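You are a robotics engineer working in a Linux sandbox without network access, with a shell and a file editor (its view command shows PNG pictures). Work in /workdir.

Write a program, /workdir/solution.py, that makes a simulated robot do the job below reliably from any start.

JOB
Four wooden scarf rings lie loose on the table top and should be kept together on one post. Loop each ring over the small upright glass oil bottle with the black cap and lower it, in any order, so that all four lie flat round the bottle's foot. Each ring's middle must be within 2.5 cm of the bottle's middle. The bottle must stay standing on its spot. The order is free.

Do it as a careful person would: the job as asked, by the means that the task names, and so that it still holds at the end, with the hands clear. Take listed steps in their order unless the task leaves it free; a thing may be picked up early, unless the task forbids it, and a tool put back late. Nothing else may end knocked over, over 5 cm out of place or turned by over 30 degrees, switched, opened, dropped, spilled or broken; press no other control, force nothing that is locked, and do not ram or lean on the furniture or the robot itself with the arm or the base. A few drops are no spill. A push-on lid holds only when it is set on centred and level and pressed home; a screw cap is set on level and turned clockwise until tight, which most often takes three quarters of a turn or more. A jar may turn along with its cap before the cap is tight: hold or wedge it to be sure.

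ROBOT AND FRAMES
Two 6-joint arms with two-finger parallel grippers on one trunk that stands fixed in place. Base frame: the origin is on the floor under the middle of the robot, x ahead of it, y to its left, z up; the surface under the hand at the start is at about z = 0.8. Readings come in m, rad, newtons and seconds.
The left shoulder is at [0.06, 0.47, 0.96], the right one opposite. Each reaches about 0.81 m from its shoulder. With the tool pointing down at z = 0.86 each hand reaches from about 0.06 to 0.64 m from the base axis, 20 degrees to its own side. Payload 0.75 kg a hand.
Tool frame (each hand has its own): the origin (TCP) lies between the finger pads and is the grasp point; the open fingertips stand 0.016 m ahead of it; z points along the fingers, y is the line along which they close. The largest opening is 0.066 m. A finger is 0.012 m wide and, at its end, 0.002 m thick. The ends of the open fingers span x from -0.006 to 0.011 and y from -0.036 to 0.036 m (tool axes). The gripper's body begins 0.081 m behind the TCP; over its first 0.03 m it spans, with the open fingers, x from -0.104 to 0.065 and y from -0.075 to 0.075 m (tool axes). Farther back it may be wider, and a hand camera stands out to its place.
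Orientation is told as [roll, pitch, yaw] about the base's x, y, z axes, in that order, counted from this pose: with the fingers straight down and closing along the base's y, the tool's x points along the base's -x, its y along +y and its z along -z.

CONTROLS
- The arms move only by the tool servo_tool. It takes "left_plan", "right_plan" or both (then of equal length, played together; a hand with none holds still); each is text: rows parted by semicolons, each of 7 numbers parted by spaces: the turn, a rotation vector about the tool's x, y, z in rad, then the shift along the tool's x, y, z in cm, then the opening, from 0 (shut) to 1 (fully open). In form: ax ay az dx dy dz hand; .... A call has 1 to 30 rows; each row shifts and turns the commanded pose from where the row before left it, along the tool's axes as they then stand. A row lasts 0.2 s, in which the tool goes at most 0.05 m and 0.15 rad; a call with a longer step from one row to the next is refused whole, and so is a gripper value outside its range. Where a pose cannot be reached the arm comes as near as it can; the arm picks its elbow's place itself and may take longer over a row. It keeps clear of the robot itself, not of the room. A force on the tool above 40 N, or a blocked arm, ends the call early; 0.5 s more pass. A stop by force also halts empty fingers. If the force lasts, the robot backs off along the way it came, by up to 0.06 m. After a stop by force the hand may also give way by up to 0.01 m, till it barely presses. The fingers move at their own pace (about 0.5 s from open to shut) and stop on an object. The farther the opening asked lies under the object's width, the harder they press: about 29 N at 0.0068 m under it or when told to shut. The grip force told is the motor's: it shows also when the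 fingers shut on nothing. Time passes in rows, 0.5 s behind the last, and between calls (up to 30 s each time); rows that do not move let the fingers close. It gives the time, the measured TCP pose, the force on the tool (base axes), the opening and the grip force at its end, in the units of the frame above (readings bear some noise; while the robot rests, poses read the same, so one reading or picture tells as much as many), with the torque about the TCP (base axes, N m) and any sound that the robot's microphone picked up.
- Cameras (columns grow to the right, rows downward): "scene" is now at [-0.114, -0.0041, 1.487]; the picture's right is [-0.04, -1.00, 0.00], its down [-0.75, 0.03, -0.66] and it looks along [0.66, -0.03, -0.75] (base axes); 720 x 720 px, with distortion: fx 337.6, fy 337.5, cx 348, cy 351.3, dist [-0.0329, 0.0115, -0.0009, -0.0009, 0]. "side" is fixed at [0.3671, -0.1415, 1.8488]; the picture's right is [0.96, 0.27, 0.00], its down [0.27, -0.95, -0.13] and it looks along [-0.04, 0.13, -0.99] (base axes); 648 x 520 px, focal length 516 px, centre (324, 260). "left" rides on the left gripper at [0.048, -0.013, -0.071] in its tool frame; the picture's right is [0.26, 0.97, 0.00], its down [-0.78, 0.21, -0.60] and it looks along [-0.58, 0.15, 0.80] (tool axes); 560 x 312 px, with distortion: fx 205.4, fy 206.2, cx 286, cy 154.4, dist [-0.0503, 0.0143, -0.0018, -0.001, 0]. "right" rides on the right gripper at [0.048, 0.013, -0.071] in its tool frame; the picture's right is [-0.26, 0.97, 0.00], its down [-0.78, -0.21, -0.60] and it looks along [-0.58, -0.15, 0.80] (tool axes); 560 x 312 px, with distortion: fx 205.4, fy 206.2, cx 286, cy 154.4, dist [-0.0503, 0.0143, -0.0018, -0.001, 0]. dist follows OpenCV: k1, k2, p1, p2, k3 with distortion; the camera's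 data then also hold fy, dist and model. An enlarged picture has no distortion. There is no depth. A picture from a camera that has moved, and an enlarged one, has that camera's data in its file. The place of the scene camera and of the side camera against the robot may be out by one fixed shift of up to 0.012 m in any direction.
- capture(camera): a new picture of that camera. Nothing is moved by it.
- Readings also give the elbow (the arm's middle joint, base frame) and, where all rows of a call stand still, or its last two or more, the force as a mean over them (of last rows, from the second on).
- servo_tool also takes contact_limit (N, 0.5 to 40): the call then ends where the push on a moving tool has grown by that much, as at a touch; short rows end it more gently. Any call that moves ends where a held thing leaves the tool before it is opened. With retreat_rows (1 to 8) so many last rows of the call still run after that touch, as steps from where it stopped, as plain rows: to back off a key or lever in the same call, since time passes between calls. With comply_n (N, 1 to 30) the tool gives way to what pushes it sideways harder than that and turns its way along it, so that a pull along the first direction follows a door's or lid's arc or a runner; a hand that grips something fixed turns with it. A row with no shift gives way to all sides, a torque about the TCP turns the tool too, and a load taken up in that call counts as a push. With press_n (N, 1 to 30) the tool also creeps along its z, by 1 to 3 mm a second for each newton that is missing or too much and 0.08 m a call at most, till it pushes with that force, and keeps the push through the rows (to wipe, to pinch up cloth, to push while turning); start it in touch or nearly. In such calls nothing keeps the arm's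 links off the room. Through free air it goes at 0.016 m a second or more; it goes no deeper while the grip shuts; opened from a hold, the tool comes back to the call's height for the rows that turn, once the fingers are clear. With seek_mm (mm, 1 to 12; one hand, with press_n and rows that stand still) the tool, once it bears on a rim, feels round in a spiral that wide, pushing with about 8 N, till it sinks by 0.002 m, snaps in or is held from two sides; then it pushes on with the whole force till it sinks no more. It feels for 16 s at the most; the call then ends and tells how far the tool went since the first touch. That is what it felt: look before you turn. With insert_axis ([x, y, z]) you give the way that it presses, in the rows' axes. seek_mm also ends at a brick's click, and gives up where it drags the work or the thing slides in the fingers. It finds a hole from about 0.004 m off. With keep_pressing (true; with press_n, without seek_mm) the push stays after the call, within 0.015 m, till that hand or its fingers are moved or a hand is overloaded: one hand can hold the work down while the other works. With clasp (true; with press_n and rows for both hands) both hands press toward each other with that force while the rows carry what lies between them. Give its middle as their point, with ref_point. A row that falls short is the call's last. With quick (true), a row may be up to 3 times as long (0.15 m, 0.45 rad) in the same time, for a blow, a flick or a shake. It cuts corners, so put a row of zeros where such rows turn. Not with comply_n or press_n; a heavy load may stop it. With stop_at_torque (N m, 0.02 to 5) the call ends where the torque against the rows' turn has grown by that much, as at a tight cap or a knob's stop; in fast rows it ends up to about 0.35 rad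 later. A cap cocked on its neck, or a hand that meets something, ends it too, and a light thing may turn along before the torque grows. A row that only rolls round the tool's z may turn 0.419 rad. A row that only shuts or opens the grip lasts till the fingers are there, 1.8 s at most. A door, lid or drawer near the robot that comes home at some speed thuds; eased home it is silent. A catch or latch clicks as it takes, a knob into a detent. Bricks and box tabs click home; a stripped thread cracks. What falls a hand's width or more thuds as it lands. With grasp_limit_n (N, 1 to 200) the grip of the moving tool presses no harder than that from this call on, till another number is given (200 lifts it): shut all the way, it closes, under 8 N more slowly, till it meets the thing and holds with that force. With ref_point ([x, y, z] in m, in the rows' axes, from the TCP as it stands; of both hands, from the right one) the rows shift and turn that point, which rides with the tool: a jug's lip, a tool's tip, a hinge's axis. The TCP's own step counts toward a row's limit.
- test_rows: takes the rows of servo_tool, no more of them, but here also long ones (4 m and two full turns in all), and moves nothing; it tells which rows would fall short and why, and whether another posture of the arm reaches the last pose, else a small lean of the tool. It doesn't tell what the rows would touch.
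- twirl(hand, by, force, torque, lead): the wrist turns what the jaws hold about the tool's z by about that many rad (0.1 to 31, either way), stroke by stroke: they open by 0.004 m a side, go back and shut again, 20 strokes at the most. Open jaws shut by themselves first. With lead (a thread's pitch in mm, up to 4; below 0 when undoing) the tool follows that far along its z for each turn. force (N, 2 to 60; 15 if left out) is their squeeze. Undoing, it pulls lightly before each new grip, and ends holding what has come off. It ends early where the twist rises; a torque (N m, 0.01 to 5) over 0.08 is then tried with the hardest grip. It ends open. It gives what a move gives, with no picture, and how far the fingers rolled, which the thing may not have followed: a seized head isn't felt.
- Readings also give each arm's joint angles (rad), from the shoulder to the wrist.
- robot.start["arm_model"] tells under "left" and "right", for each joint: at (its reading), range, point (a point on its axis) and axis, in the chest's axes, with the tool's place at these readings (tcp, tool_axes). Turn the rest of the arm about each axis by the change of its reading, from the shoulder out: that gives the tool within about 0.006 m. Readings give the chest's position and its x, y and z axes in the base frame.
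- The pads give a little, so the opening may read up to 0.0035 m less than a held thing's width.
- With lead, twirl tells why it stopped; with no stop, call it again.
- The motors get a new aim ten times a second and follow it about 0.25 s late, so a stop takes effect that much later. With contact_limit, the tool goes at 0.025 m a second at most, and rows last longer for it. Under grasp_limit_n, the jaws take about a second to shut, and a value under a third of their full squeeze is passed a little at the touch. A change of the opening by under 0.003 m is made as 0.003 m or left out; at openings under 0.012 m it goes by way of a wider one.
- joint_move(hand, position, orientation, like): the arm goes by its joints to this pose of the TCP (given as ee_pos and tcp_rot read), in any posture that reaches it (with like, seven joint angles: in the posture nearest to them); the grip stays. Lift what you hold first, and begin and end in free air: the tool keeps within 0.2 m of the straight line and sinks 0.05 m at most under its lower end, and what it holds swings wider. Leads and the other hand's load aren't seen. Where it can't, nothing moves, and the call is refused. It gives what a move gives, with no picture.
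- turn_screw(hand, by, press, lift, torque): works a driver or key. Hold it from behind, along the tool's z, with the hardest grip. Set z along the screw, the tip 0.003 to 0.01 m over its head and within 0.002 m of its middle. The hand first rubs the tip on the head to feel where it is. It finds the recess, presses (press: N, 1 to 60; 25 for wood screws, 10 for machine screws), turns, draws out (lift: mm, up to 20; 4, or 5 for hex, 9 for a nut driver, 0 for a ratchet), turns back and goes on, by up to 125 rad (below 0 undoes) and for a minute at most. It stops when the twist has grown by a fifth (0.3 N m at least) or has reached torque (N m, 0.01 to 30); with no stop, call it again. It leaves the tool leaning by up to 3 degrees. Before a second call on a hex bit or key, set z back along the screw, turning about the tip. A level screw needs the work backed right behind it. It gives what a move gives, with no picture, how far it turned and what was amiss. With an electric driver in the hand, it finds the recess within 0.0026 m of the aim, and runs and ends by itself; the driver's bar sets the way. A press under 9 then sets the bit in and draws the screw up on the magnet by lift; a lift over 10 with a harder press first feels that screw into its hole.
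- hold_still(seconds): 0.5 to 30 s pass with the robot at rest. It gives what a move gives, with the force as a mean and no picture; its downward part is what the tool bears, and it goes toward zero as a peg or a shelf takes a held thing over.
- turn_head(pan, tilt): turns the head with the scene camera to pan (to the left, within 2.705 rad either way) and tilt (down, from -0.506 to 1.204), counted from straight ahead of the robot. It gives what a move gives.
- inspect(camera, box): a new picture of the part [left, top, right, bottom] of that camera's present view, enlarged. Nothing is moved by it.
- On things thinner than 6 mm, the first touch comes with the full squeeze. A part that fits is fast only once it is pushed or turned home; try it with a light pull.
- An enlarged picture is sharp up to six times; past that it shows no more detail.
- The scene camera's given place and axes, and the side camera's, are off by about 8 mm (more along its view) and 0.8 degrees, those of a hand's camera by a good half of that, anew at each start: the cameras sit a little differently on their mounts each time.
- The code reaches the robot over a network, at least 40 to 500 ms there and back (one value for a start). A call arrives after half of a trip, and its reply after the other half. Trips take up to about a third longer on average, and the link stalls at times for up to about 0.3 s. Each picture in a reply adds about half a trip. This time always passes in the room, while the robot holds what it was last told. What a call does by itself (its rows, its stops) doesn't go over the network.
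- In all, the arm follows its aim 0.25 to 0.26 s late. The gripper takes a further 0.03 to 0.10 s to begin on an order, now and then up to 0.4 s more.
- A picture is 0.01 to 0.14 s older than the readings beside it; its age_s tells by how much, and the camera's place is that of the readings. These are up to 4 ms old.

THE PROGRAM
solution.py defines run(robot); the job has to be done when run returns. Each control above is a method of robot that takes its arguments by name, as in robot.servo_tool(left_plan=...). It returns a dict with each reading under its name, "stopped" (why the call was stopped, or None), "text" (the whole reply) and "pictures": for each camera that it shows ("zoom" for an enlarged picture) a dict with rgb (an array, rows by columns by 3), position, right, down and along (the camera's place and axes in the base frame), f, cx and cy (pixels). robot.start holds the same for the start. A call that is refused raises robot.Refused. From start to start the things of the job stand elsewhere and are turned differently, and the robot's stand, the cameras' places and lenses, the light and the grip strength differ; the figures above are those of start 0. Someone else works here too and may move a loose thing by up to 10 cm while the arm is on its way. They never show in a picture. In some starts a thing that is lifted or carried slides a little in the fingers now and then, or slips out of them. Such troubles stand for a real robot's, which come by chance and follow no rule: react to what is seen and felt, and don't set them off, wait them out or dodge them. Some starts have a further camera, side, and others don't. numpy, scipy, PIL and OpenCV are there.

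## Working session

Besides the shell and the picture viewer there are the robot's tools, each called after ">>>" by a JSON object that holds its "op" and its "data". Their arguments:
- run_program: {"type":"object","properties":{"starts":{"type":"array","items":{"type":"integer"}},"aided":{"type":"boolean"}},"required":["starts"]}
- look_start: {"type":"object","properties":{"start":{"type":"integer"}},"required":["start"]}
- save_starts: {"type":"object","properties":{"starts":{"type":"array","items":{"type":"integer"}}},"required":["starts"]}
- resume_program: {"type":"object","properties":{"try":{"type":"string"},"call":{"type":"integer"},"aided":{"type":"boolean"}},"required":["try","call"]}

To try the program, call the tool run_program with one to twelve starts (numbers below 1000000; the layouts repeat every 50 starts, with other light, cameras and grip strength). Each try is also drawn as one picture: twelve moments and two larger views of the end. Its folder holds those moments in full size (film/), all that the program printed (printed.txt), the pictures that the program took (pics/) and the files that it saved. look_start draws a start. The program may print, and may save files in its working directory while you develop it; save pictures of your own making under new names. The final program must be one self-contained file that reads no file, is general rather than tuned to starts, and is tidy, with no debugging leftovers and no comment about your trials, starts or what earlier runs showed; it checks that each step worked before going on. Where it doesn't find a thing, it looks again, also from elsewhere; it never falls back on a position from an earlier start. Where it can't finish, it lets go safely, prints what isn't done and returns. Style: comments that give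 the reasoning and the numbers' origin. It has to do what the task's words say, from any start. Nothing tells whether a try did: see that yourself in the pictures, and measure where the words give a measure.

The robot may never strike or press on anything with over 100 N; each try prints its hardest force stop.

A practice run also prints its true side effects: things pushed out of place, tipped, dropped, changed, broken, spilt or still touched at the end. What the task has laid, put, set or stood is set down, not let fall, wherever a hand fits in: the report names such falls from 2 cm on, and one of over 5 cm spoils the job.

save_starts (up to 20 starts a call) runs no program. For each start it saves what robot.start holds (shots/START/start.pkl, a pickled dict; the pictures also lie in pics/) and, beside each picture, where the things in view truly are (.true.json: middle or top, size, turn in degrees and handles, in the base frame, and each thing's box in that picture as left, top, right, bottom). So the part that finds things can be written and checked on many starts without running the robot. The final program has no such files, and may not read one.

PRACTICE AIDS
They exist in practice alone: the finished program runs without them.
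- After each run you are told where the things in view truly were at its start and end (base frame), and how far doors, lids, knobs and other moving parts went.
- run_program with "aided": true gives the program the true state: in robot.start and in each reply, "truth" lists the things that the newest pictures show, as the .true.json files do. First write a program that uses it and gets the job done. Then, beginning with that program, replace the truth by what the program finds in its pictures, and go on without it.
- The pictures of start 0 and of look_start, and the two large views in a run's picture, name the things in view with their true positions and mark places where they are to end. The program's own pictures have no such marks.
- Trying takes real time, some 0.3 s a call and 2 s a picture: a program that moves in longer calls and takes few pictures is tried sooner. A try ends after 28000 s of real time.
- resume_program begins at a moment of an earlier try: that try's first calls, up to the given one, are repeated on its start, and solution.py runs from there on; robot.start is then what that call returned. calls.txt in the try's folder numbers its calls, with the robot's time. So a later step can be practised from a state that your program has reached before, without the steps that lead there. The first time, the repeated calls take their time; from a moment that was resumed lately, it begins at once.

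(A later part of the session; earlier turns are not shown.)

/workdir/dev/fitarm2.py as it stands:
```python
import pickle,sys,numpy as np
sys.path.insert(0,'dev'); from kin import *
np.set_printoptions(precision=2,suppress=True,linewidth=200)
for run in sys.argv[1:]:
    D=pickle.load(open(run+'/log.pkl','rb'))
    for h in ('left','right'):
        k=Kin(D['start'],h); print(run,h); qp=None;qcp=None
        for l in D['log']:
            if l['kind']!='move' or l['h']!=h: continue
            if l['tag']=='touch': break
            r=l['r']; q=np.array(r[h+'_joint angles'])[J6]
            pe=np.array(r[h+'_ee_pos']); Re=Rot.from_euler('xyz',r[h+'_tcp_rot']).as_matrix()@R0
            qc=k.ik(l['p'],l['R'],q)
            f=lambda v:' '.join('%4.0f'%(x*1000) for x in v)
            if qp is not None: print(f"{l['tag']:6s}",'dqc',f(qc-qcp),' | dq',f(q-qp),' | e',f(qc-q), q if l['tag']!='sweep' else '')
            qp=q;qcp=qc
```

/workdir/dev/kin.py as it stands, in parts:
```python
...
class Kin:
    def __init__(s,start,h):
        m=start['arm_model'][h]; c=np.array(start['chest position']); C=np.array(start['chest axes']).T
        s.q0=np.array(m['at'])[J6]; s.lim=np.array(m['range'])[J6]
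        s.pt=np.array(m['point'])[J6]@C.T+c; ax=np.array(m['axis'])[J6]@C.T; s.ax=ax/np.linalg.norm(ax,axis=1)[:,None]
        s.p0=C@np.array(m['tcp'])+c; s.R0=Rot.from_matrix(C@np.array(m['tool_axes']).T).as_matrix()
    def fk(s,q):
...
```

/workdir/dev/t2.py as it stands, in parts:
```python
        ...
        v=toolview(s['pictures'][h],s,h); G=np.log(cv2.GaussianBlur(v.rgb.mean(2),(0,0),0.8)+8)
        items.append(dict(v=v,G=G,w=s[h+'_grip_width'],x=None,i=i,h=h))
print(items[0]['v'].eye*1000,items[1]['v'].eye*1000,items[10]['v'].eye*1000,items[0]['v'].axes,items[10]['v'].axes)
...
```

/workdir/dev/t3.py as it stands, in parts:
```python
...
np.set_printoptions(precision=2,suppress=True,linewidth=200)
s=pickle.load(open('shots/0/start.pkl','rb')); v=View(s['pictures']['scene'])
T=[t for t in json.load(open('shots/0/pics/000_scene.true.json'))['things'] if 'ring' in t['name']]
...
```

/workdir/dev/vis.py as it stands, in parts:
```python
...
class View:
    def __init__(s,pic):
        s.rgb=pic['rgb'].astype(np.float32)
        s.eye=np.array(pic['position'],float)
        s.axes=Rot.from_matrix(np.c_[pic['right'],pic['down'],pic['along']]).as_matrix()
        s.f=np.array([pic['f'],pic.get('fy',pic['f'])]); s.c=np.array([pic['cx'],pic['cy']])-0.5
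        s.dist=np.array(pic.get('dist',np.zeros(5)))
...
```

```bash
cd /workdir; python3 dev/fitarm2.py runs/006_start5 runs/006_start11 | grep -E "runs|sweep" | awk '/runs/{print; n=0; next} {n++; if (n==4||n==11||n==17||n==21||n==28||n==34) print}' | cut -c1-130
cat > dev/core.py <<'E'
import cv2
import numpy as np
from scipy.spatial.transform import Rotation

UP = np.array([0.0, 0.0, 1.0])
TABLE_Z = 0.8
RING_R = 0.0278
RING_FLAT = RING_R * np.cos(np.pi / 12)
TUBE_R = 0.0035
BOTTLE_R, BOTTLE_H = 0.0164, 0.083
LABEL_Z = (0.0065, 0.040)
CAP_R, CAP_Z = 0.0116, (0.0655, 0.082)
FULL_OPENING = 0.066
TIP = np.array([0.0045, 0.0, 0.0155])
TOOL_DOWN = np.diag([-1.0, 1.0, -1.0])


def unit(v):
    return v / np.maximum(np.linalg.norm(v, axis=-1, keepdims=True), 1e-12)


def turn(vector):
    return Rotation.from_rotvec(vector).as_matrix()


def turn_vector(matrix):
    return Rotation.from_matrix(matrix).as_rotvec()


def level(v):
    return np.asarray(v) * [1.0, 1.0, 0.0]


def heading(angle):
    return np.array([np.cos(angle), np.sin(angle), 0.0])


def slope(axis):
    return np.arccos(np.clip(abs(axis[2]), 0.0, 1.0))


class View:
    def __init__(self, picture, eye=None, axes=None):
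        self.rgb = picture["rgb"].astype(np.float32)
        self.eye = np.array(picture["position"], float) if eye is None else eye
        self.axes = np.c_[picture["right"], picture["down"], picture["along"]] if axes is None else axes
        self.focal = np.array([picture["f"], picture.get("fy", picture["f"])])
        self.centre = np.array([picture["cx"], picture["cy"]]) - 0.5
        self.dist = np.array(picture.get("dist", np.zeros(5)))
        self.hidden = np.zeros(self.rgb.shape[:2], np.uint8)

    def project(self, points):
        local = (np.asarray(points) - self.eye) @ self.axes
        depth = np.maximum(local[..., 2], 1e-3)
        x, y = local[..., 0] / depth, local[..., 1] / depth
        k1, k2, p1, p2, k3 = self.dist
        r2 = np.minimum(x * x + y * y, 4.0)
        gain = 1 + r2 * (k1 + r2 * (k2 + r2 * k3))
        bent = [x * gain + 2 * p1 * x * y + p2 * (r2 + 2 * x * x),
                y * gain + 2 * p2 * x * y + p1 * (r2 + 2 * y * y)]
        return np.stack(bent, -1) * self.focal + self.centre

    def sample(self, image, points):
        pixels = self.project(points).astype(np.float32)
        return cv2.remap(image, pixels[..., 0], pixels[..., 1], cv2.INTER_LINEAR,
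                         borderMode=cv2.BORDER_CONSTANT, borderValue=(np.nan,) * 4)

    def hide(self, points):
        outline = cv2.convexHull(np.clip(self.project(points), -5000, 5000).astype(np.int32))
        cv2.fillConvexPoly(self.hidden, outline, 1)

    def masked(self, image):
        return np.where(self.hidden > 0, np.nan, image).astype(np.float32)

    def brightness(self):
        return self.masked(np.log(cv2.GaussianBlur(self.rgb.mean(2), (0, 0), 0.8) + 8))

    def warmth(self, around):
        rgb = cv2.GaussianBlur(self.rgb, (0, 0), 0.8)
        angles = np.linspace(0, 2 * np.pi, 60, endpoint=False)
        spots = around + np.array([[r * heading(a) for a in angles] for r in (0.04, 0.06, 0.08, 0.11)])
        red, blue = (self.sample(self.masked(rgb[..., c]), spots).ravel() for c in (0, 2))
        seen = np.isfinite(red)
        if seen.sum() < 20:
            red, blue = rgb[..., 0].ravel(), rgb[..., 2].ravel()
        else:
            red, blue = red[seen], blue[seen]
        lit = red >= 0.8 * np.median(red)
        ratio = np.median(red[lit] / (blue[lit] + 1))
        return self.masked((rgb[..., 0] - ratio * rgb[..., 2]) / (np.median(red[lit]) + 1))

    def box_around(self, points):
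        height, width = self.hidden.shape
        pixels = self.project(points)
        low = np.clip(pixels.min(0), 0, [width - 40, height - 40])
        high = np.clip(pixels.max(0), low + 40, [width, height])
        return [int(v) for v in (*low, *high)]


STEP = 0.00025


def profiles(view, image, points, normals, half_steps):
    offsets = np.arange(-half_steps, half_steps + 1) * STEP
    return view.sample(image, points[:, None] + normals[:, None] * offsets[:, None])


def rises(profile, span):
    windows = np.lib.stride_tricks.sliding_window_view(profile, span, axis=1).mean(2)
    return windows[:, span + 1:] - windows[:, :-span - 1]


def best_offsets(scores):
    reach = scores.shape[1] // 2
    known = np.isfinite(scores)
    scores = np.where(known, scores, 0.0)
    best = scores.argmax(1)
    rows = np.arange(len(scores))
    before, after = np.maximum(best - 1, 0), np.minimum(best + 1, 2 * reach)
    peak, left, right = scores[rows, best], scores[rows, before], scores[rows, after]
    inside = (np.abs(best - reach) < reach) & known[rows, before] & known[rows, after]
    fine = 0.5 * (right - left) / np.maximum(2 * peak - left - right, 1e-9)
    return (best - reach + fine) * STEP, peak * inside, known[:, reach]


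def fit_pose(measure, origin, axes, spread, reaches):
    first_origin, first_axes = origin, axes
    stiffness = (0.0005 / np.asarray(spread)) ** 2
    for reach in reaches:
        points, normals, offsets, weights, in_view = measure(origin, axes, int(round(reach / STEP)))
        design = np.c_[normals, np.cross(points - origin, normals)]
        drift = np.r_[origin - first_origin, turn_vector(axes @ first_axes.T)]
        change = np.zeros(6)
        for _ in range(6):
            misses = offsets - design @ change
            trust = weights / (1 + (4 * misses / reach) ** 2)
            change = np.linalg.solve(design.T @ (design * trust[:, None]) + np.diag(stiffness),
                                     design.T @ (trust * offsets) - stiffness * drift)
        origin, axes = origin + change[:3], turn(change[3:]) @ axes
    agree = (weights > 0.3) * np.exp(-(misses / 0.0008) ** 2)
    return Fit(origin, axes, agree.sum() / max(in_view.sum(), 1), in_view.mean(), (points + normals * offsets[:, None], agree, in_view))


class Fit:
    def __init__(self, origin, axes, match, seen, debug=None):
        self.origin, self.axes, self.match, self.seen, self.debug = origin, axes, match, seen, debug

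    def good(self, match, seen):
        return self.match >= match and self.seen >= seen

    def merit(self):
        return self.match * self.seen


def ring_line():
    corners = RING_R * np.array([heading(k * np.pi / 6) for k in range(13)])
    sides = corners[1:] - corners[:-1]
    points = corners[:-1, None] + sides[:, None] * np.array([0.14, 0.38, 0.62, 0.86])[:, None]
    return points.reshape(-1, 3), np.repeat(unit(sides), 4, axis=0)


RING_POINTS, RING_TANGENTS = ring_line()


def fit_ring(view, warmth, centre, axes, spread, reaches=(0.008, 0.005, 0.003, 0.002, 0.002)):
    half, span = int(round(TUBE_R / STEP)), 7

    def measure(origin, rotation, reach):
        points = origin + RING_POINTS @ rotation.T
        across = unit(np.cross(RING_TANGENTS @ rotation.T, points - view.eye))
        rise = rises(profiles(view, warmth, points, across, reach + half + span), span)
        scores = np.sqrt(np.maximum(rise[:, :-2 * half], 0) * np.maximum(-rise[:, 2 * half:], 0))
        offsets, strength, in_view = best_offsets(scores)
        usual = max(np.percentile(strength[in_view], 75) if in_view.any() else 0.0, 0.1)
        return points, across, offsets, np.clip(1.6 * strength / usual - 0.4, 0, 1), in_view

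    return fit_pose(measure, centre, axes, spread, reaches)


def table_grid(centre, half_x, half_y):
    x, y = np.meshgrid(np.arange(-half_x, half_x + 1), np.arange(-half_y, half_y + 1), indexing="ij")
    return centre + 0.001 * np.dstack([x, y, 0 * x])


def peaks(scores, grid, count, apart):
    scores = np.nan_to_num(scores)
    found = []
    for _ in range(count):
        at = np.unravel_index(scores.argmax(), scores.shape)
        if scores[at] <= 0:
            break
        found.append((grid[at], scores[at]))
        scores[np.linalg.norm(grid - grid[at], axis=2) < apart] = 0
    return found


def find_rings(view, centre, half_x, half_y, count, spread):
    warmth = view.warmth(centre)
    grid = table_grid(centre, half_x + 40, half_y + 40)
    top_view = np.nan_to_num(view.sample(warmth, grid))
    off_line = np.abs(np.hypot(*np.mgrid[-40:41, -40:41]) - 1000 * RING_FLAT)
    on, beside = off_line < 4, (off_line > 6) & (off_line < 11)
    scores = cv2.filter2D(np.clip(top_view, -0.1, 0.5), -1, np.float32(on / on.sum() - beside / beside.sum()))
    rings = []
    for spot, score in peaks(scores[40:-40, 40:-40], grid[40:-40, 40:-40], count, 0.02):
        if score > 0.03:
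            tries = [fit_ring(view, warmth, spot, turn(UP * yaw), spread) for yaw in np.radians([0, 10, 20])]
            rings.append(max(tries, key=Fit.merit))
    return rings


def bottle_outline(eye, foot, axes):
    local_eye = (eye - foot) @ axes
    facing, distance = np.arctan2(local_eye[1], local_eye[0]), np.hypot(*local_eye[:2])
    points, tangents, outward, signs = [], [], [], []

    def add(radius, height, angle, tangent, out, sign):
        points.append(radius * heading(facing + angle) + height * UP)
        tangents.append(tangent)
        outward.append(out)
        signs.append(sign)

    def arc(radius, height, angles, out, sign):
        for angle in angles:
            add(radius, height, angle, heading(facing + angle + np.pi / 2), out, sign)

    for radius, (low, high), sign in ((CAP_R, CAP_Z, 1), (BOTTLE_R, LABEL_Z, -1)):
        rim = np.arccos(min(radius / max(distance, 1e-6), 0.9))
        for angle in (rim, -rim):
            for height in np.linspace(low + 0.002, high - 0.002, 6):
                add(radius, height, angle, UP, heading(facing + angle), sign)
        arc(radius, low, np.linspace(-0.9, 0.9, 12) * rim, -UP, sign)
        if sign > 0:
            arc(radius - 0.0004, high, np.linspace(rim + 0.1, 2 * np.pi - rim - 0.1, 16), UP, sign)
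        else:
            arc(radius, high, np.linspace(-0.8, 0.8, 10) * rim, UP, sign)
    points, tangents, outward = (np.array(v) for v in (points, tangents, outward))
    normals = unit(np.cross(tangents, points - local_eye))
    normals *= np.sign((normals * outward).sum(1))[:, None]
    return foot + points @ axes.T, normals @ axes.T, np.array(signs)


def fit_bottle(view, image, foot, axes, spread, reaches=(0.004, 0.003, 0.002, 0.0015, 0.0015)):
    def measure(origin, rotation, reach):
        points, normals, signs = bottle_outline(view.eye, origin - rotation[:, 2] * CAP_Z[0], rotation)
        offsets, strength, in_view = best_offsets(
            signs[:, None] * rises(profiles(view, image, points, normals, reach + 4), 4))
        return points, normals, offsets, np.clip(strength / 0.25 - 0.2, 0, 1), in_view

    fit = fit_pose(measure, foot + axes[:, 2] * CAP_Z[0], axes, spread, reaches)
    fit.origin = fit.origin - fit.axes[:, 2] * CAP_Z[0]
    return fit


def bottle_image(view, around):
    rings = np.nan_to_num(view.warmth(around)) > 0.2
    rings = cv2.dilate(cv2.morphologyEx(rings.astype(np.uint8), cv2.MORPH_OPEN, np.ones((3, 3))), np.ones((5, 5)))
    return np.where(rings > 0, np.nan, view.brightness()).astype(np.float32)


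def find_bottle(view, near, half, spread):
    image = bottle_image(view, near)
    points, normals, signs = bottle_outline(view.eye, near, np.eye(3))
    grid = table_grid(np.zeros(3), half, half)[::2, ::2]
    moved = points + grid.reshape(-1, 1, 3)
    contrast = signs * (view.sample(image, moved + 0.0025 * normals) - view.sample(image, moved - 0.0025 * normals))
    scores = np.clip(np.nan_to_num(contrast), -0.4, 0.4).mean(1).reshape(grid.shape[:2])
    fits = [fit_bottle(view, image, near + shift, np.eye(3), spread) for shift, _ in peaks(scores, grid, 3, 0.005)]
    return max(fits, key=Fit.merit, default=Fit(near, np.eye(3), 0.0, 0.0))


def finger_outline(opening):
    points, tangents = [], []
    for side in (-1, 1):
        near = np.array([0.0097, side * opening / 2, TIP[2]])
        far = np.array([-0.0006, side * (opening / 2 - 0.0002), TIP[2]])
        back = near + 0.03 * np.array([0.204, side * 0.43, -1])
        face = far + 0.03 * np.array([-0.33, side * 0.084, -1])
        for a, b, parts in ((back, near, np.linspace(0, 0.88, 12)), (near, far, np.linspace(0.25, 0.75, 6)),
                            (far, face, np.linspace(0.1, 1, 12))):
            points += list(a + parts[:, None] * (b - a))
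            tangents += [side * unit(b - a)] * len(parts)
    return np.array(points), np.array(tangents)


def fit_fingers(view, opening):
    image = view.brightness()
    outline, tangents = finger_outline(opening)
    outward = unit(np.cross(outline - view.eye, tangents))
    across = np.arange(-0.014, 0.0141, 0.001)
    shifts = np.stack(np.meshgrid(across, across, np.arange(-0.018, 0.0181, 0.003)), -1).reshape(-1, 3) @ view.axes.T
    moved = outline + shifts[:, None]
    contrast = view.sample(image, moved + 0.001 * outward) - view.sample(image, moved - 0.001 * outward)
    shift = shifts[np.clip(np.nan_to_num(contrast), -0.4, 0.4).mean(1).argmax()]
    image = np.exp(image)
    image /= np.median(image)

    def measure(origin, rotation, reach):
        points = origin + (outline - view.eye) @ rotation.T
        normals = unit(np.cross(points - view.eye, tangents @ rotation.T))
        offsets, strength, in_view = best_offsets(rises(profiles(view, image, points, normals, reach + 3), 3))
        return points, normals, offsets, np.clip(strength / 0.1, 0, 1), in_view

    return fit_pose(measure, view.eye + shift, np.eye(3), [0.02] * 3 + [0.015] * 3, (0.003, 0.002, 0.001, 0.001))


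FINGER_SECTIONS = ((0.000, -0.0015, 0.0105, -0.0008, 0.0012),
                   (0.042, -0.0160, 0.0200, 0.0020, 0.0195),
                   (0.052, -0.0200, 0.0300, 0.0020, 0.0270),
                   (0.072, -0.0280, 0.0320, 0.0040, 0.0300))


def finger_pieces(opening):
    for side in (-1, 1):
        cuts = [[(x, side * (opening / 2 + y), TIP[2] - back) for x in (x0, x1) for y in (y0, y1)]
                for back, x0, x1, y0, y1 in FINGER_SECTIONS]
        for lower, upper in zip(cuts, cuts[1:]):
            yield np.array(lower + upper)


class Arm:
    JOINTS = [0, 1, 3, 4, 5, 6]

    def __init__(self, robot, name):
        self.robot, self.name = robot, name
        start = robot.start
        model = start["arm_model"][name]
        chest, chest_axes = np.array(start["chest position"]), np.array(start["chest axes"])
        self.home_joints = np.array(model["at"])[self.JOINTS]
        self.limits = np.array(model["range"])[self.JOINTS]
        self.pivots = chest + np.array(model["point"])[self.JOINTS] @ chest_axes
        self.hinges = unit(np.array(model["axis"])[self.JOINTS] @ chest_axes)
        self.home_tcp = chest + np.array(model["tcp"]) @ chest_axes
        self.home_axes = turn(turn_vector((np.array(model["tool_axes"]) @ chest_axes).T))
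        self.shoulder = self.pivots[1]
        self.side = np.sign(self.shoulder[1])
        self.skew = np.eye(3)
        self.play = np.zeros(6)
        self.read(start)
        self.asked_opening = FULL_OPENING
        self.lens = start["pictures"][name]
        view = View(self.lens)
        self.given_mount = ((view.eye - self.tcp) @ self.read_axes, self.read_axes.T @ view.axes)
        self.mount, self.calibrated = self.given_mount, False
        self.calibrate(self.lens)

    def read(self, reply):
        self.reply = reply
        self.tcp = np.array(reply[self.name + "_ee_pos"])
        self.read_axes = Rotation.from_euler("xyz", reply[self.name + "_tcp_rot"]).as_matrix() @ TOOL_DOWN
        self.opening = reply[self.name + "_grip_width"]
        self.joints = self.solve(self.tcp, self.read_axes, np.array(reply[self.name + "_joint angles"])[self.JOINTS])[0]

    @property
    def axes(self):
        return self.skew @ self.read_axes

    @property
    def tip(self):
        return self.tcp + self.axes @ TIP

    def forward(self, joints):
        rotation, shift, pivots, hinges = np.eye(3), np.zeros(3), [], []
        steps = turn(self.hinges * (joints - self.home_joints)[:, None])
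        for pivot, hinge, step in zip(self.pivots, self.hinges, steps):
            pivots.append(rotation @ pivot + shift)
            hinges.append(rotation @ hinge)
            shift = shift + rotation @ (pivot - step @ pivot)
            rotation = rotation @ step
        tcp = rotation @ self.home_tcp + shift
        return tcp, rotation @ self.home_axes, np.c_[np.cross(hinges, tcp - np.array(pivots)), hinges].T

    def solve(self, tcp, axes, joints):
        for _ in range(40):
            at, turned, jacobian = self.forward(joints)
            error = np.r_[tcp - at, turn_vector(axes @ turned.T)]
            if np.abs(error).max() < 1e-5:
                return joints, True
            step = np.linalg.solve(jacobian.T @ jacobian + 1e-6 * np.eye(6), jacobian.T @ error)
            joints = np.clip(joints + step * min(1.0, 0.4 / np.abs(step).max()), *self.limits.T)
        return joints, False

    def posture(self, tip, axes):
        outward = unit(level(tip - self.shoulder))
        waist = np.arctan2(-self.side * outward[1], outward[0])
        inward = level(axes[:, 1]) * -self.side
        roll = np.pi / 2 + self.side * np.arctan2(np.cross(outward, inward)[2], outward @ inward)
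        roll = (roll + np.pi) % (2 * np.pi) - np.pi
        return self.solve(tip - axes @ TIP, self.skew.T @ axes, np.array([waist, 0.2, 1.6, 0.0, 1.0, roll]))

    def leaning(self, inward, lean):
        z = inward * np.sin(lean) - UP * np.cos(lean)
        y = -self.side * (inward * np.cos(lean) + UP * np.sin(lean))
        return np.c_[np.cross(y, z), y, z]

    @staticmethod
    def dead_band(joints):
        low = [-0.0022, -0.012 - 0.030 * max(0.0, np.sin(joints[1])), -0.007, 0, -0.003, 0]
        return np.array(low), np.array([0.0022, 0.014, 0.007, 0, 0.003, 0])

    def move(self, tip=None, axes=None, opening=None, pace=0.025, rest=2, far=False, **options):
        tip = self.tip if tip is None else tip
        axes = self.axes if axes is None else axes
        if opening is not None:
            self.asked_opening = opening
        goal_tcp, goal_axes = tip - axes @ TIP, self.skew.T @ axes
        goal = self.posture(tip, axes)[0] if far else self.solve(goal_tcp, goal_axes, self.joints)[0]
        count = int(np.ceil(max(np.linalg.norm(goal_tcp - self.tcp) / pace,
                                np.linalg.norm(turn_vector(self.read_axes.T @ goal_axes)) / 0.1,
                                np.abs(goal - self.joints).max() / 0.12, 1)))
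        joints, play = self.joints, self.play
        commands = [self.forward(joints + play)[:2]]
        for part in np.arange(1, count + 1) / count:
            guess = self.joints + part * (goal - self.joints)
            ahead = self.solve(self.tcp + part * (goal_tcp - self.tcp), self.forward(guess)[1], guess)[0]
            low, high = self.dead_band(ahead)
            change = (ahead - joints) * count
            wanted = np.where(change > 0.0012, high, np.where(change < -0.0012, low, np.clip(play, low, high)))
            if np.abs(wanted - play).max() > 0.01:
                commands.append(self.forward(joints + wanted)[:2])
            joints, play = ahead, wanted
            commands.append(self.forward(joints + play)[:2])
        rows = [np.r_[turn_vector(a[1].T @ b[1]), 100 * (b[0] - a[0]) @ a[1]] for a, b in zip(commands, commands[1:])]
        stopped = self.send(rows + [np.zeros(6)] * rest, **options)
        self.play = np.zeros(6) if stopped else np.clip(joints + play - self.joints, *self.dead_band(self.joints))
        return stopped

    def send(self, rows, **options):
        hand = self.asked_opening / FULL_OPENING
        lines = [" ".join(f"{v:.5f}" for v in (*row, hand)) for row in rows]
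        for first in range(0, len(lines), 30):
            plan = {self.name + "_plan": "; ".join(lines[first:first + 30])}
            self.read(self.robot.servo_tool(**plan, **options))
            if self.reply["stopped"]:
                break
        return self.reply["stopped"]

    def grip(self, opening):
        self.asked_opening = opening
        return self.send([np.zeros(6)] * 3)

    def calibrate(self, picture):
        eye, axes = self.given_mount
        fit = fit_fingers(View(picture, eye, axes), self.opening)
        if fit.good(0.75, 0.9):
            self.mount = (eye + (eye - fit.origin) @ fit.axes, fit.axes.T @ axes)
            self.calibrated = True
        return fit

    def view(self, picture):
        view = View(picture, self.tcp + self.axes @ self.mount[0], self.axes @ self.mount[1])
        for piece in finger_pieces(self.opening):
            view.hide(self.tcp + piece @ self.axes.T)
        return view

    def look(self, at=None, size=0.0):
        if at is None:
            return self.view(self.robot.capture(camera=self.name)["pictures"][self.name])
        whole = self.view(self.lens)
        corners = np.reshape(at, (-1, 1, 3)) + size * np.r_[whole.axes.T[:2], -whole.axes.T[:2]]
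        box = whole.box_around(corners.reshape(-1, 3))
        return self.view(self.robot.inspect(camera=self.name, box=box)["pictures"]["zoom"])

    def trim(self, fit):
        correction = turn(np.cross(fit.axes[:, 2], UP))
        self.skew = correction @ self.skew
        fit.origin = self.tcp + correction @ (fit.origin - self.tcp)
        fit.axes = correction @ fit.axes
E
cat > dev/rec.py <<'E'


# ---- development only: recorder ----
import pickle as _pickle, traceback as _tb
_LOG = []
_ARMS = {}


class _Recorder:
    def __init__(self, robot):
        self._r = robot
        self.start = robot.start
        self.Refused = robot.Refused

    def __getattr__(self, name):
        f = getattr(self._r, name)

        def call(**kw):
            r = f(**kw)
            _LOG.append(dict(kind='call', name=name, kw=kw, r=r))
            return r
        return call


_view0 = Arm.view
def _view(self, picture):
    v = _view0(self, picture)
    if picture is not self.lens:
        _LOG.append(dict(kind='view', h=self.name, pic=picture, eye=v.eye, axes=v.axes, tcp=self.tcp, tool=self.axes,
                         read_axes=self.read_axes, opening=self.opening, mount=self.mount, hidden=v.hidden, clock=self.reply['clock']))
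    return v
Arm.view = _view

_move0 = Arm.move
def _move(self, tip=None, axes=None, *a, **kw):
    t = self.tip if tip is None else np.array(tip)
    R = self.axes if axes is None else axes
    s = _move0(self, tip, axes, *a, **kw)
    print(f"   {self.reply['clock']:6.1f} {self.name} to {t.round(4)} err {((self.tip - t) * 1000).round(1)} "
          f"{np.degrees(turn_vector(self.axes @ R.T)).round(1)} q {self.joints.round(2)} F {self.reply[self.name + '_wrist_force']} w {self.opening} {(s or '')[:90]}")
    return s
Arm.move = _move

_run0 = run
def run(robot):
    np.set_printoptions(suppress=True, linewidth=200)
    try:
        _run0(_Recorder(robot))
    except Exception:
        _tb.print_exc()
        print(_tb.format_exc())
    _pickle.dump(dict(start=robot.start, log=_LOG), open('log.pkl', 'wb'))
E
cat > dev/t4.py <<'E'
import pickle,sys,numpy as np,time
sys.path.insert(0,'dev'); from core import *
np.set_printoptions(precision=2,suppress=True,linewidth=200)
class Rb: pass
M=[]
for i in range(40):
    rb=Rb(); rb.start=pickle.load(open(f'shots/{i}/start.pkl','rb'))
    for h in ('left','right'):
        t=time.time(); a=Arm(rb,h); f=a.calibrate(a.lens); M.append(f.match)
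        if i in (0,2): print(i,h,f.match,f.seen,(a.mount[0]-a.given_mount[0])*1000,time.time()-t)
print(np.sort(M)[:10])
ims=[]
for run in ('runs/005_start0','runs/005_start2'):
    D=pickle.load(open(run+'/log.pkl','rb')); rb=Rb(); rb.start=D['start']; arms={h:Arm(rb,h) for h in ('left','right')}
    B=np.array([t['centre'] for t in rb.start['truth'] if 'bottle' in t['name']][0]);B[2]=0.8
    for l in D['log']:
        if l['kind']!='pic' or l['tag'] not in('overB','rand'): continue
        a=arms[l['h']]; a.read(l['r'])
        if np.linalg.norm((a.tip-B)[:2])>0.08: continue
        v=a.view(l['pic']); t=time.time(); f=find_bottle(v,B,30,[.02]*3+[.1,.1,.001])
        C=turn(np.cross(f.axes[:,2],UP)); o=a.tcp+C@(f.origin-a.tcp)
        print(l['h'],'%.2f %.2f'%(f.match,f.seen),(o-B)*1000,np.degrees(turn_vector(C)),'%.2f'%(time.time()-t))
        im=l['pic']['rgb'][...,::-1].copy(); im[v.hidden>0,0]=120; im=cv2.resize(im,None,fx=3,fy=3,interpolation=cv2.INTER_CUBIC)
        for p,g,s in zip(v.project(f.debug[0]),*f.debug[1:]):
            if s: cv2.circle(im,tuple(np.round(p*3+1).astype(int)),1,(0,255,0) if g>0.5 else (0,0,255),-1)
        ims.append(im[:450,600:1150])
cv2.imwrite('dev/m1.png',np.vstack([np.hstack(ims[k:k+3]) for k in (0,6,12,18)]))
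E
python3 dev/t4.py
```

```text
runs/006_start5 left
sweep  dqc    4   12  -12    4    6    4  | dq    3   14  -16    0   10    6  | e    5   10   -8    3    0   -1 
sweep  dqc   -4  -12   12   -4   -6   -4  | dq   -5  -11    9    0   -3   -3  | e    1  -41   15   -6  -11   -6 
sweep  dqc    4   12  -12    4    6    4  | dq    5   13  -10    7    5    7  | e    3    6   -3   -1   -1   -3 
sweep  dqc    4   12  -12    4    6    4  | dq    4   14  -14   11    3    0  | e    3   17   -8  -10    3    7 
sweep  dqc   -4  -12   12   -4   -6   -4  | dq   -6  -12   14    0   -7   -9  | e   -0  -15    5   -8   -4    2 
sweep  dqc    4   12  -12    4    6    4  | dq    7   12  -15   -5   14   17  | e   -1   15   -8   12    0  -19 
runs/006_start5 right
sweep  dqc    4   12  -12    4    6    4  | dq    3    9  -10    6    5    3  | e    7    7   -1   -6   -5    4 
sweep  dqc   -4  -12   12   -4   -6   -4  | dq   -5  -12   14   -1   -7   -3  | e    5  -38   10  -13   -7    0 
sweep  dqc    4   12  -12    4    6    4  | dq    5    9   -7    5    4    5  | e    6   11  -11   -6    4    3 
sweep  dqc    4   12  -12    4    6    4  | dq    5   11   -9   -3    0    7  | e    6   11  -10  -16    6   16 
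sweep  dqc   -4  -12   12   -4   -6   -4  | dq   -6  -13    8   10    0  -18  | e    6  -11    6  -35   -4   29 
sweep  dqc    4   12  -12    4    6    4  | dq    7   12  -12    0    3    9  | e    4   15  -11  -15    4   14 
runs/006_start11 left
sweep  dqc    4   12  -12    4    6    4  | dq    3   11  -10    9    7    3  | e    0   13  -17   -2    5   -3 
sweep  dqc   -4  -12   12   -4   -6   -4  | dq   -3  -10   12   -6   -4   -4  | e   -2  -34   10   -8   -9    2 
sweep  dqc    4   12  -12    4    6    4  | dq    3   16  -14   14    9    2  | e    3    8   -8  -11    0    5 
sweep  dqc    4   12  -12    4    6    4  | dq    6   10   -8   -2    0    9  | e    3   16  -15   -8    6   11 
sweep  dqc   -4  -12   12   -4   -6   -4  | dq   -2  -14   18    4  -10   -9  | e   -0  -14    3  -12   -1    8 
sweep  dqc    4   12  -12    4    6    4  | dq    2   14  -10   12    7   -3  | e    6   14  -13  -21    7   21 
runs/006_start11 right
sweep  dqc    4   12  -12    4    6    4  | dq    1    2    2    3    3    3  | e    9   90 -224   -2  109   -2 
sweep  dqc   -4  -12   12   -4   -6   -4  | dq   -5   -2   -9    0    7   -7  | e   -0   32 -141   -6   60   -9 
sweep  dqc    4   12  -12    4    6    4  | dq    7   14   -3    1    3    3  | e    6  102 -215   -4  103   -1 
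sweep  dqc    4   12  -12    4    6    4  | dq    3   14  -12    7    2    0  | e    1   25  -30   -9   10    2 
sweep  dqc   -4  -12   12   -4   -6   -4  | dq   -5  -12    7   -2    0   -1  | e   -3    1  -17  -26   -3   10 
sweep  dqc    4   12  -12    4    6    4  | dq    5   12   -8    4    0    5  | e   -3   29  -37   -1   14  -14 
0 left 0.9962047801655914 1.0 [-4.58  1.37  2.49] 0.2318286895751953
0 right 0.9806048533085066 1.0 [ 0.47 -2.46  0.17] 0.14513516426086426
2 left 0.99124478618702 1.0 [-2.6  -2.   -4.48] 0.16674375534057617
2 right 0.9983584375401268 1.0 [-2.89 -4.7  11.31] 0.17449569702148438
[0.93 0.93 0.94 0.95 0.96 0.96 0.96 0.96 0.96 0.96]
left 0.77 1.00 [-0.26 -5.3  -5.96] [-2.81  1.93  0.  ] 0.03
left 0.76 1.00 [ 0.06 -5.18 -6.53] [-2.87  2.    0.  ] 0.03
left 0.73 1.00 [-29.2    9.12  14.13] [ 2.3  12.56  0.  ] 0.03
left 0.77 1.00 [-3.67 -3.63 -4.72] [-2.86  2.5   0.  ] 0.03
left 0.66 1.00 [ 0.01 -5.06 -7.43] [-3.07  2.19  0.  ] 0.03
left 0.87 1.00 [-1.23 -7.23 -4.43] [-3.67  2.65  0.  ] 0.03
right 0.80 0.97 [ 6.72 -5.32 -1.25] [-2.55 -3.48  0.  ] 0.03
right 0.76 0.73 [ 6.32 -6.65  1.37] [-2.58 -3.69  0.  ] 0.03
right 0.80 0.62 [ 4.65 -8.09  2.31] [-2.82 -3.34  0.  ] 0.03
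right 0.73 0.93 [-31.81  -0.66  15.97] [-0.66 10.38  0.  ] 0.03
right 0.79 1.00 [ 5.86 -5.66 -2.03] [-2.64 -3.19  0.  ] 0.04
left 0.76 1.00 [ 2.3  -0.01 -0.02] [ 2.27 -1.61  0.  ] 0.03
left 0.74 1.00 [ 2.09 -0.24 -0.52] [ 2.12 -1.65  0.  ] 0.03
left 0.72 1.00 [ 1.9   0.68 -0.17] [ 2.37 -1.25  0.  ] 0.03
left 0.70 1.00 [ 1.29 -0.12  1.01] [ 2.15 -1.05  0.  ] 0.03
left 0.70 1.00 [-29.77   3.2   23.94] [3.15 9.94 0.  ] 0.03
right 0.75 0.99 [ 1.74  1.24 -4.58] [2.09 0.54 0.  ] 0.03
right 0.77 0.80 [ 2.69  2.16 -4.8 ] [2.01 0.45 0.  ] 0.03
right 0.76 0.74 [ 3.87  2.73 -3.93] [ 2.04 -0.16  0.  ] 0.03
right 0.68 0.82 [ 3.62  1.67 -7.69] [2.14 0.63 0.  ] 0.03
right 0.78 1.00 [ 1.56  0.97 -4.23] [1.91 0.43 0.  ] 0.03
right 0.71 0.93 [ 0.31  2.9  -4.24] [1.81 1.15 0.  ] 0.03
```

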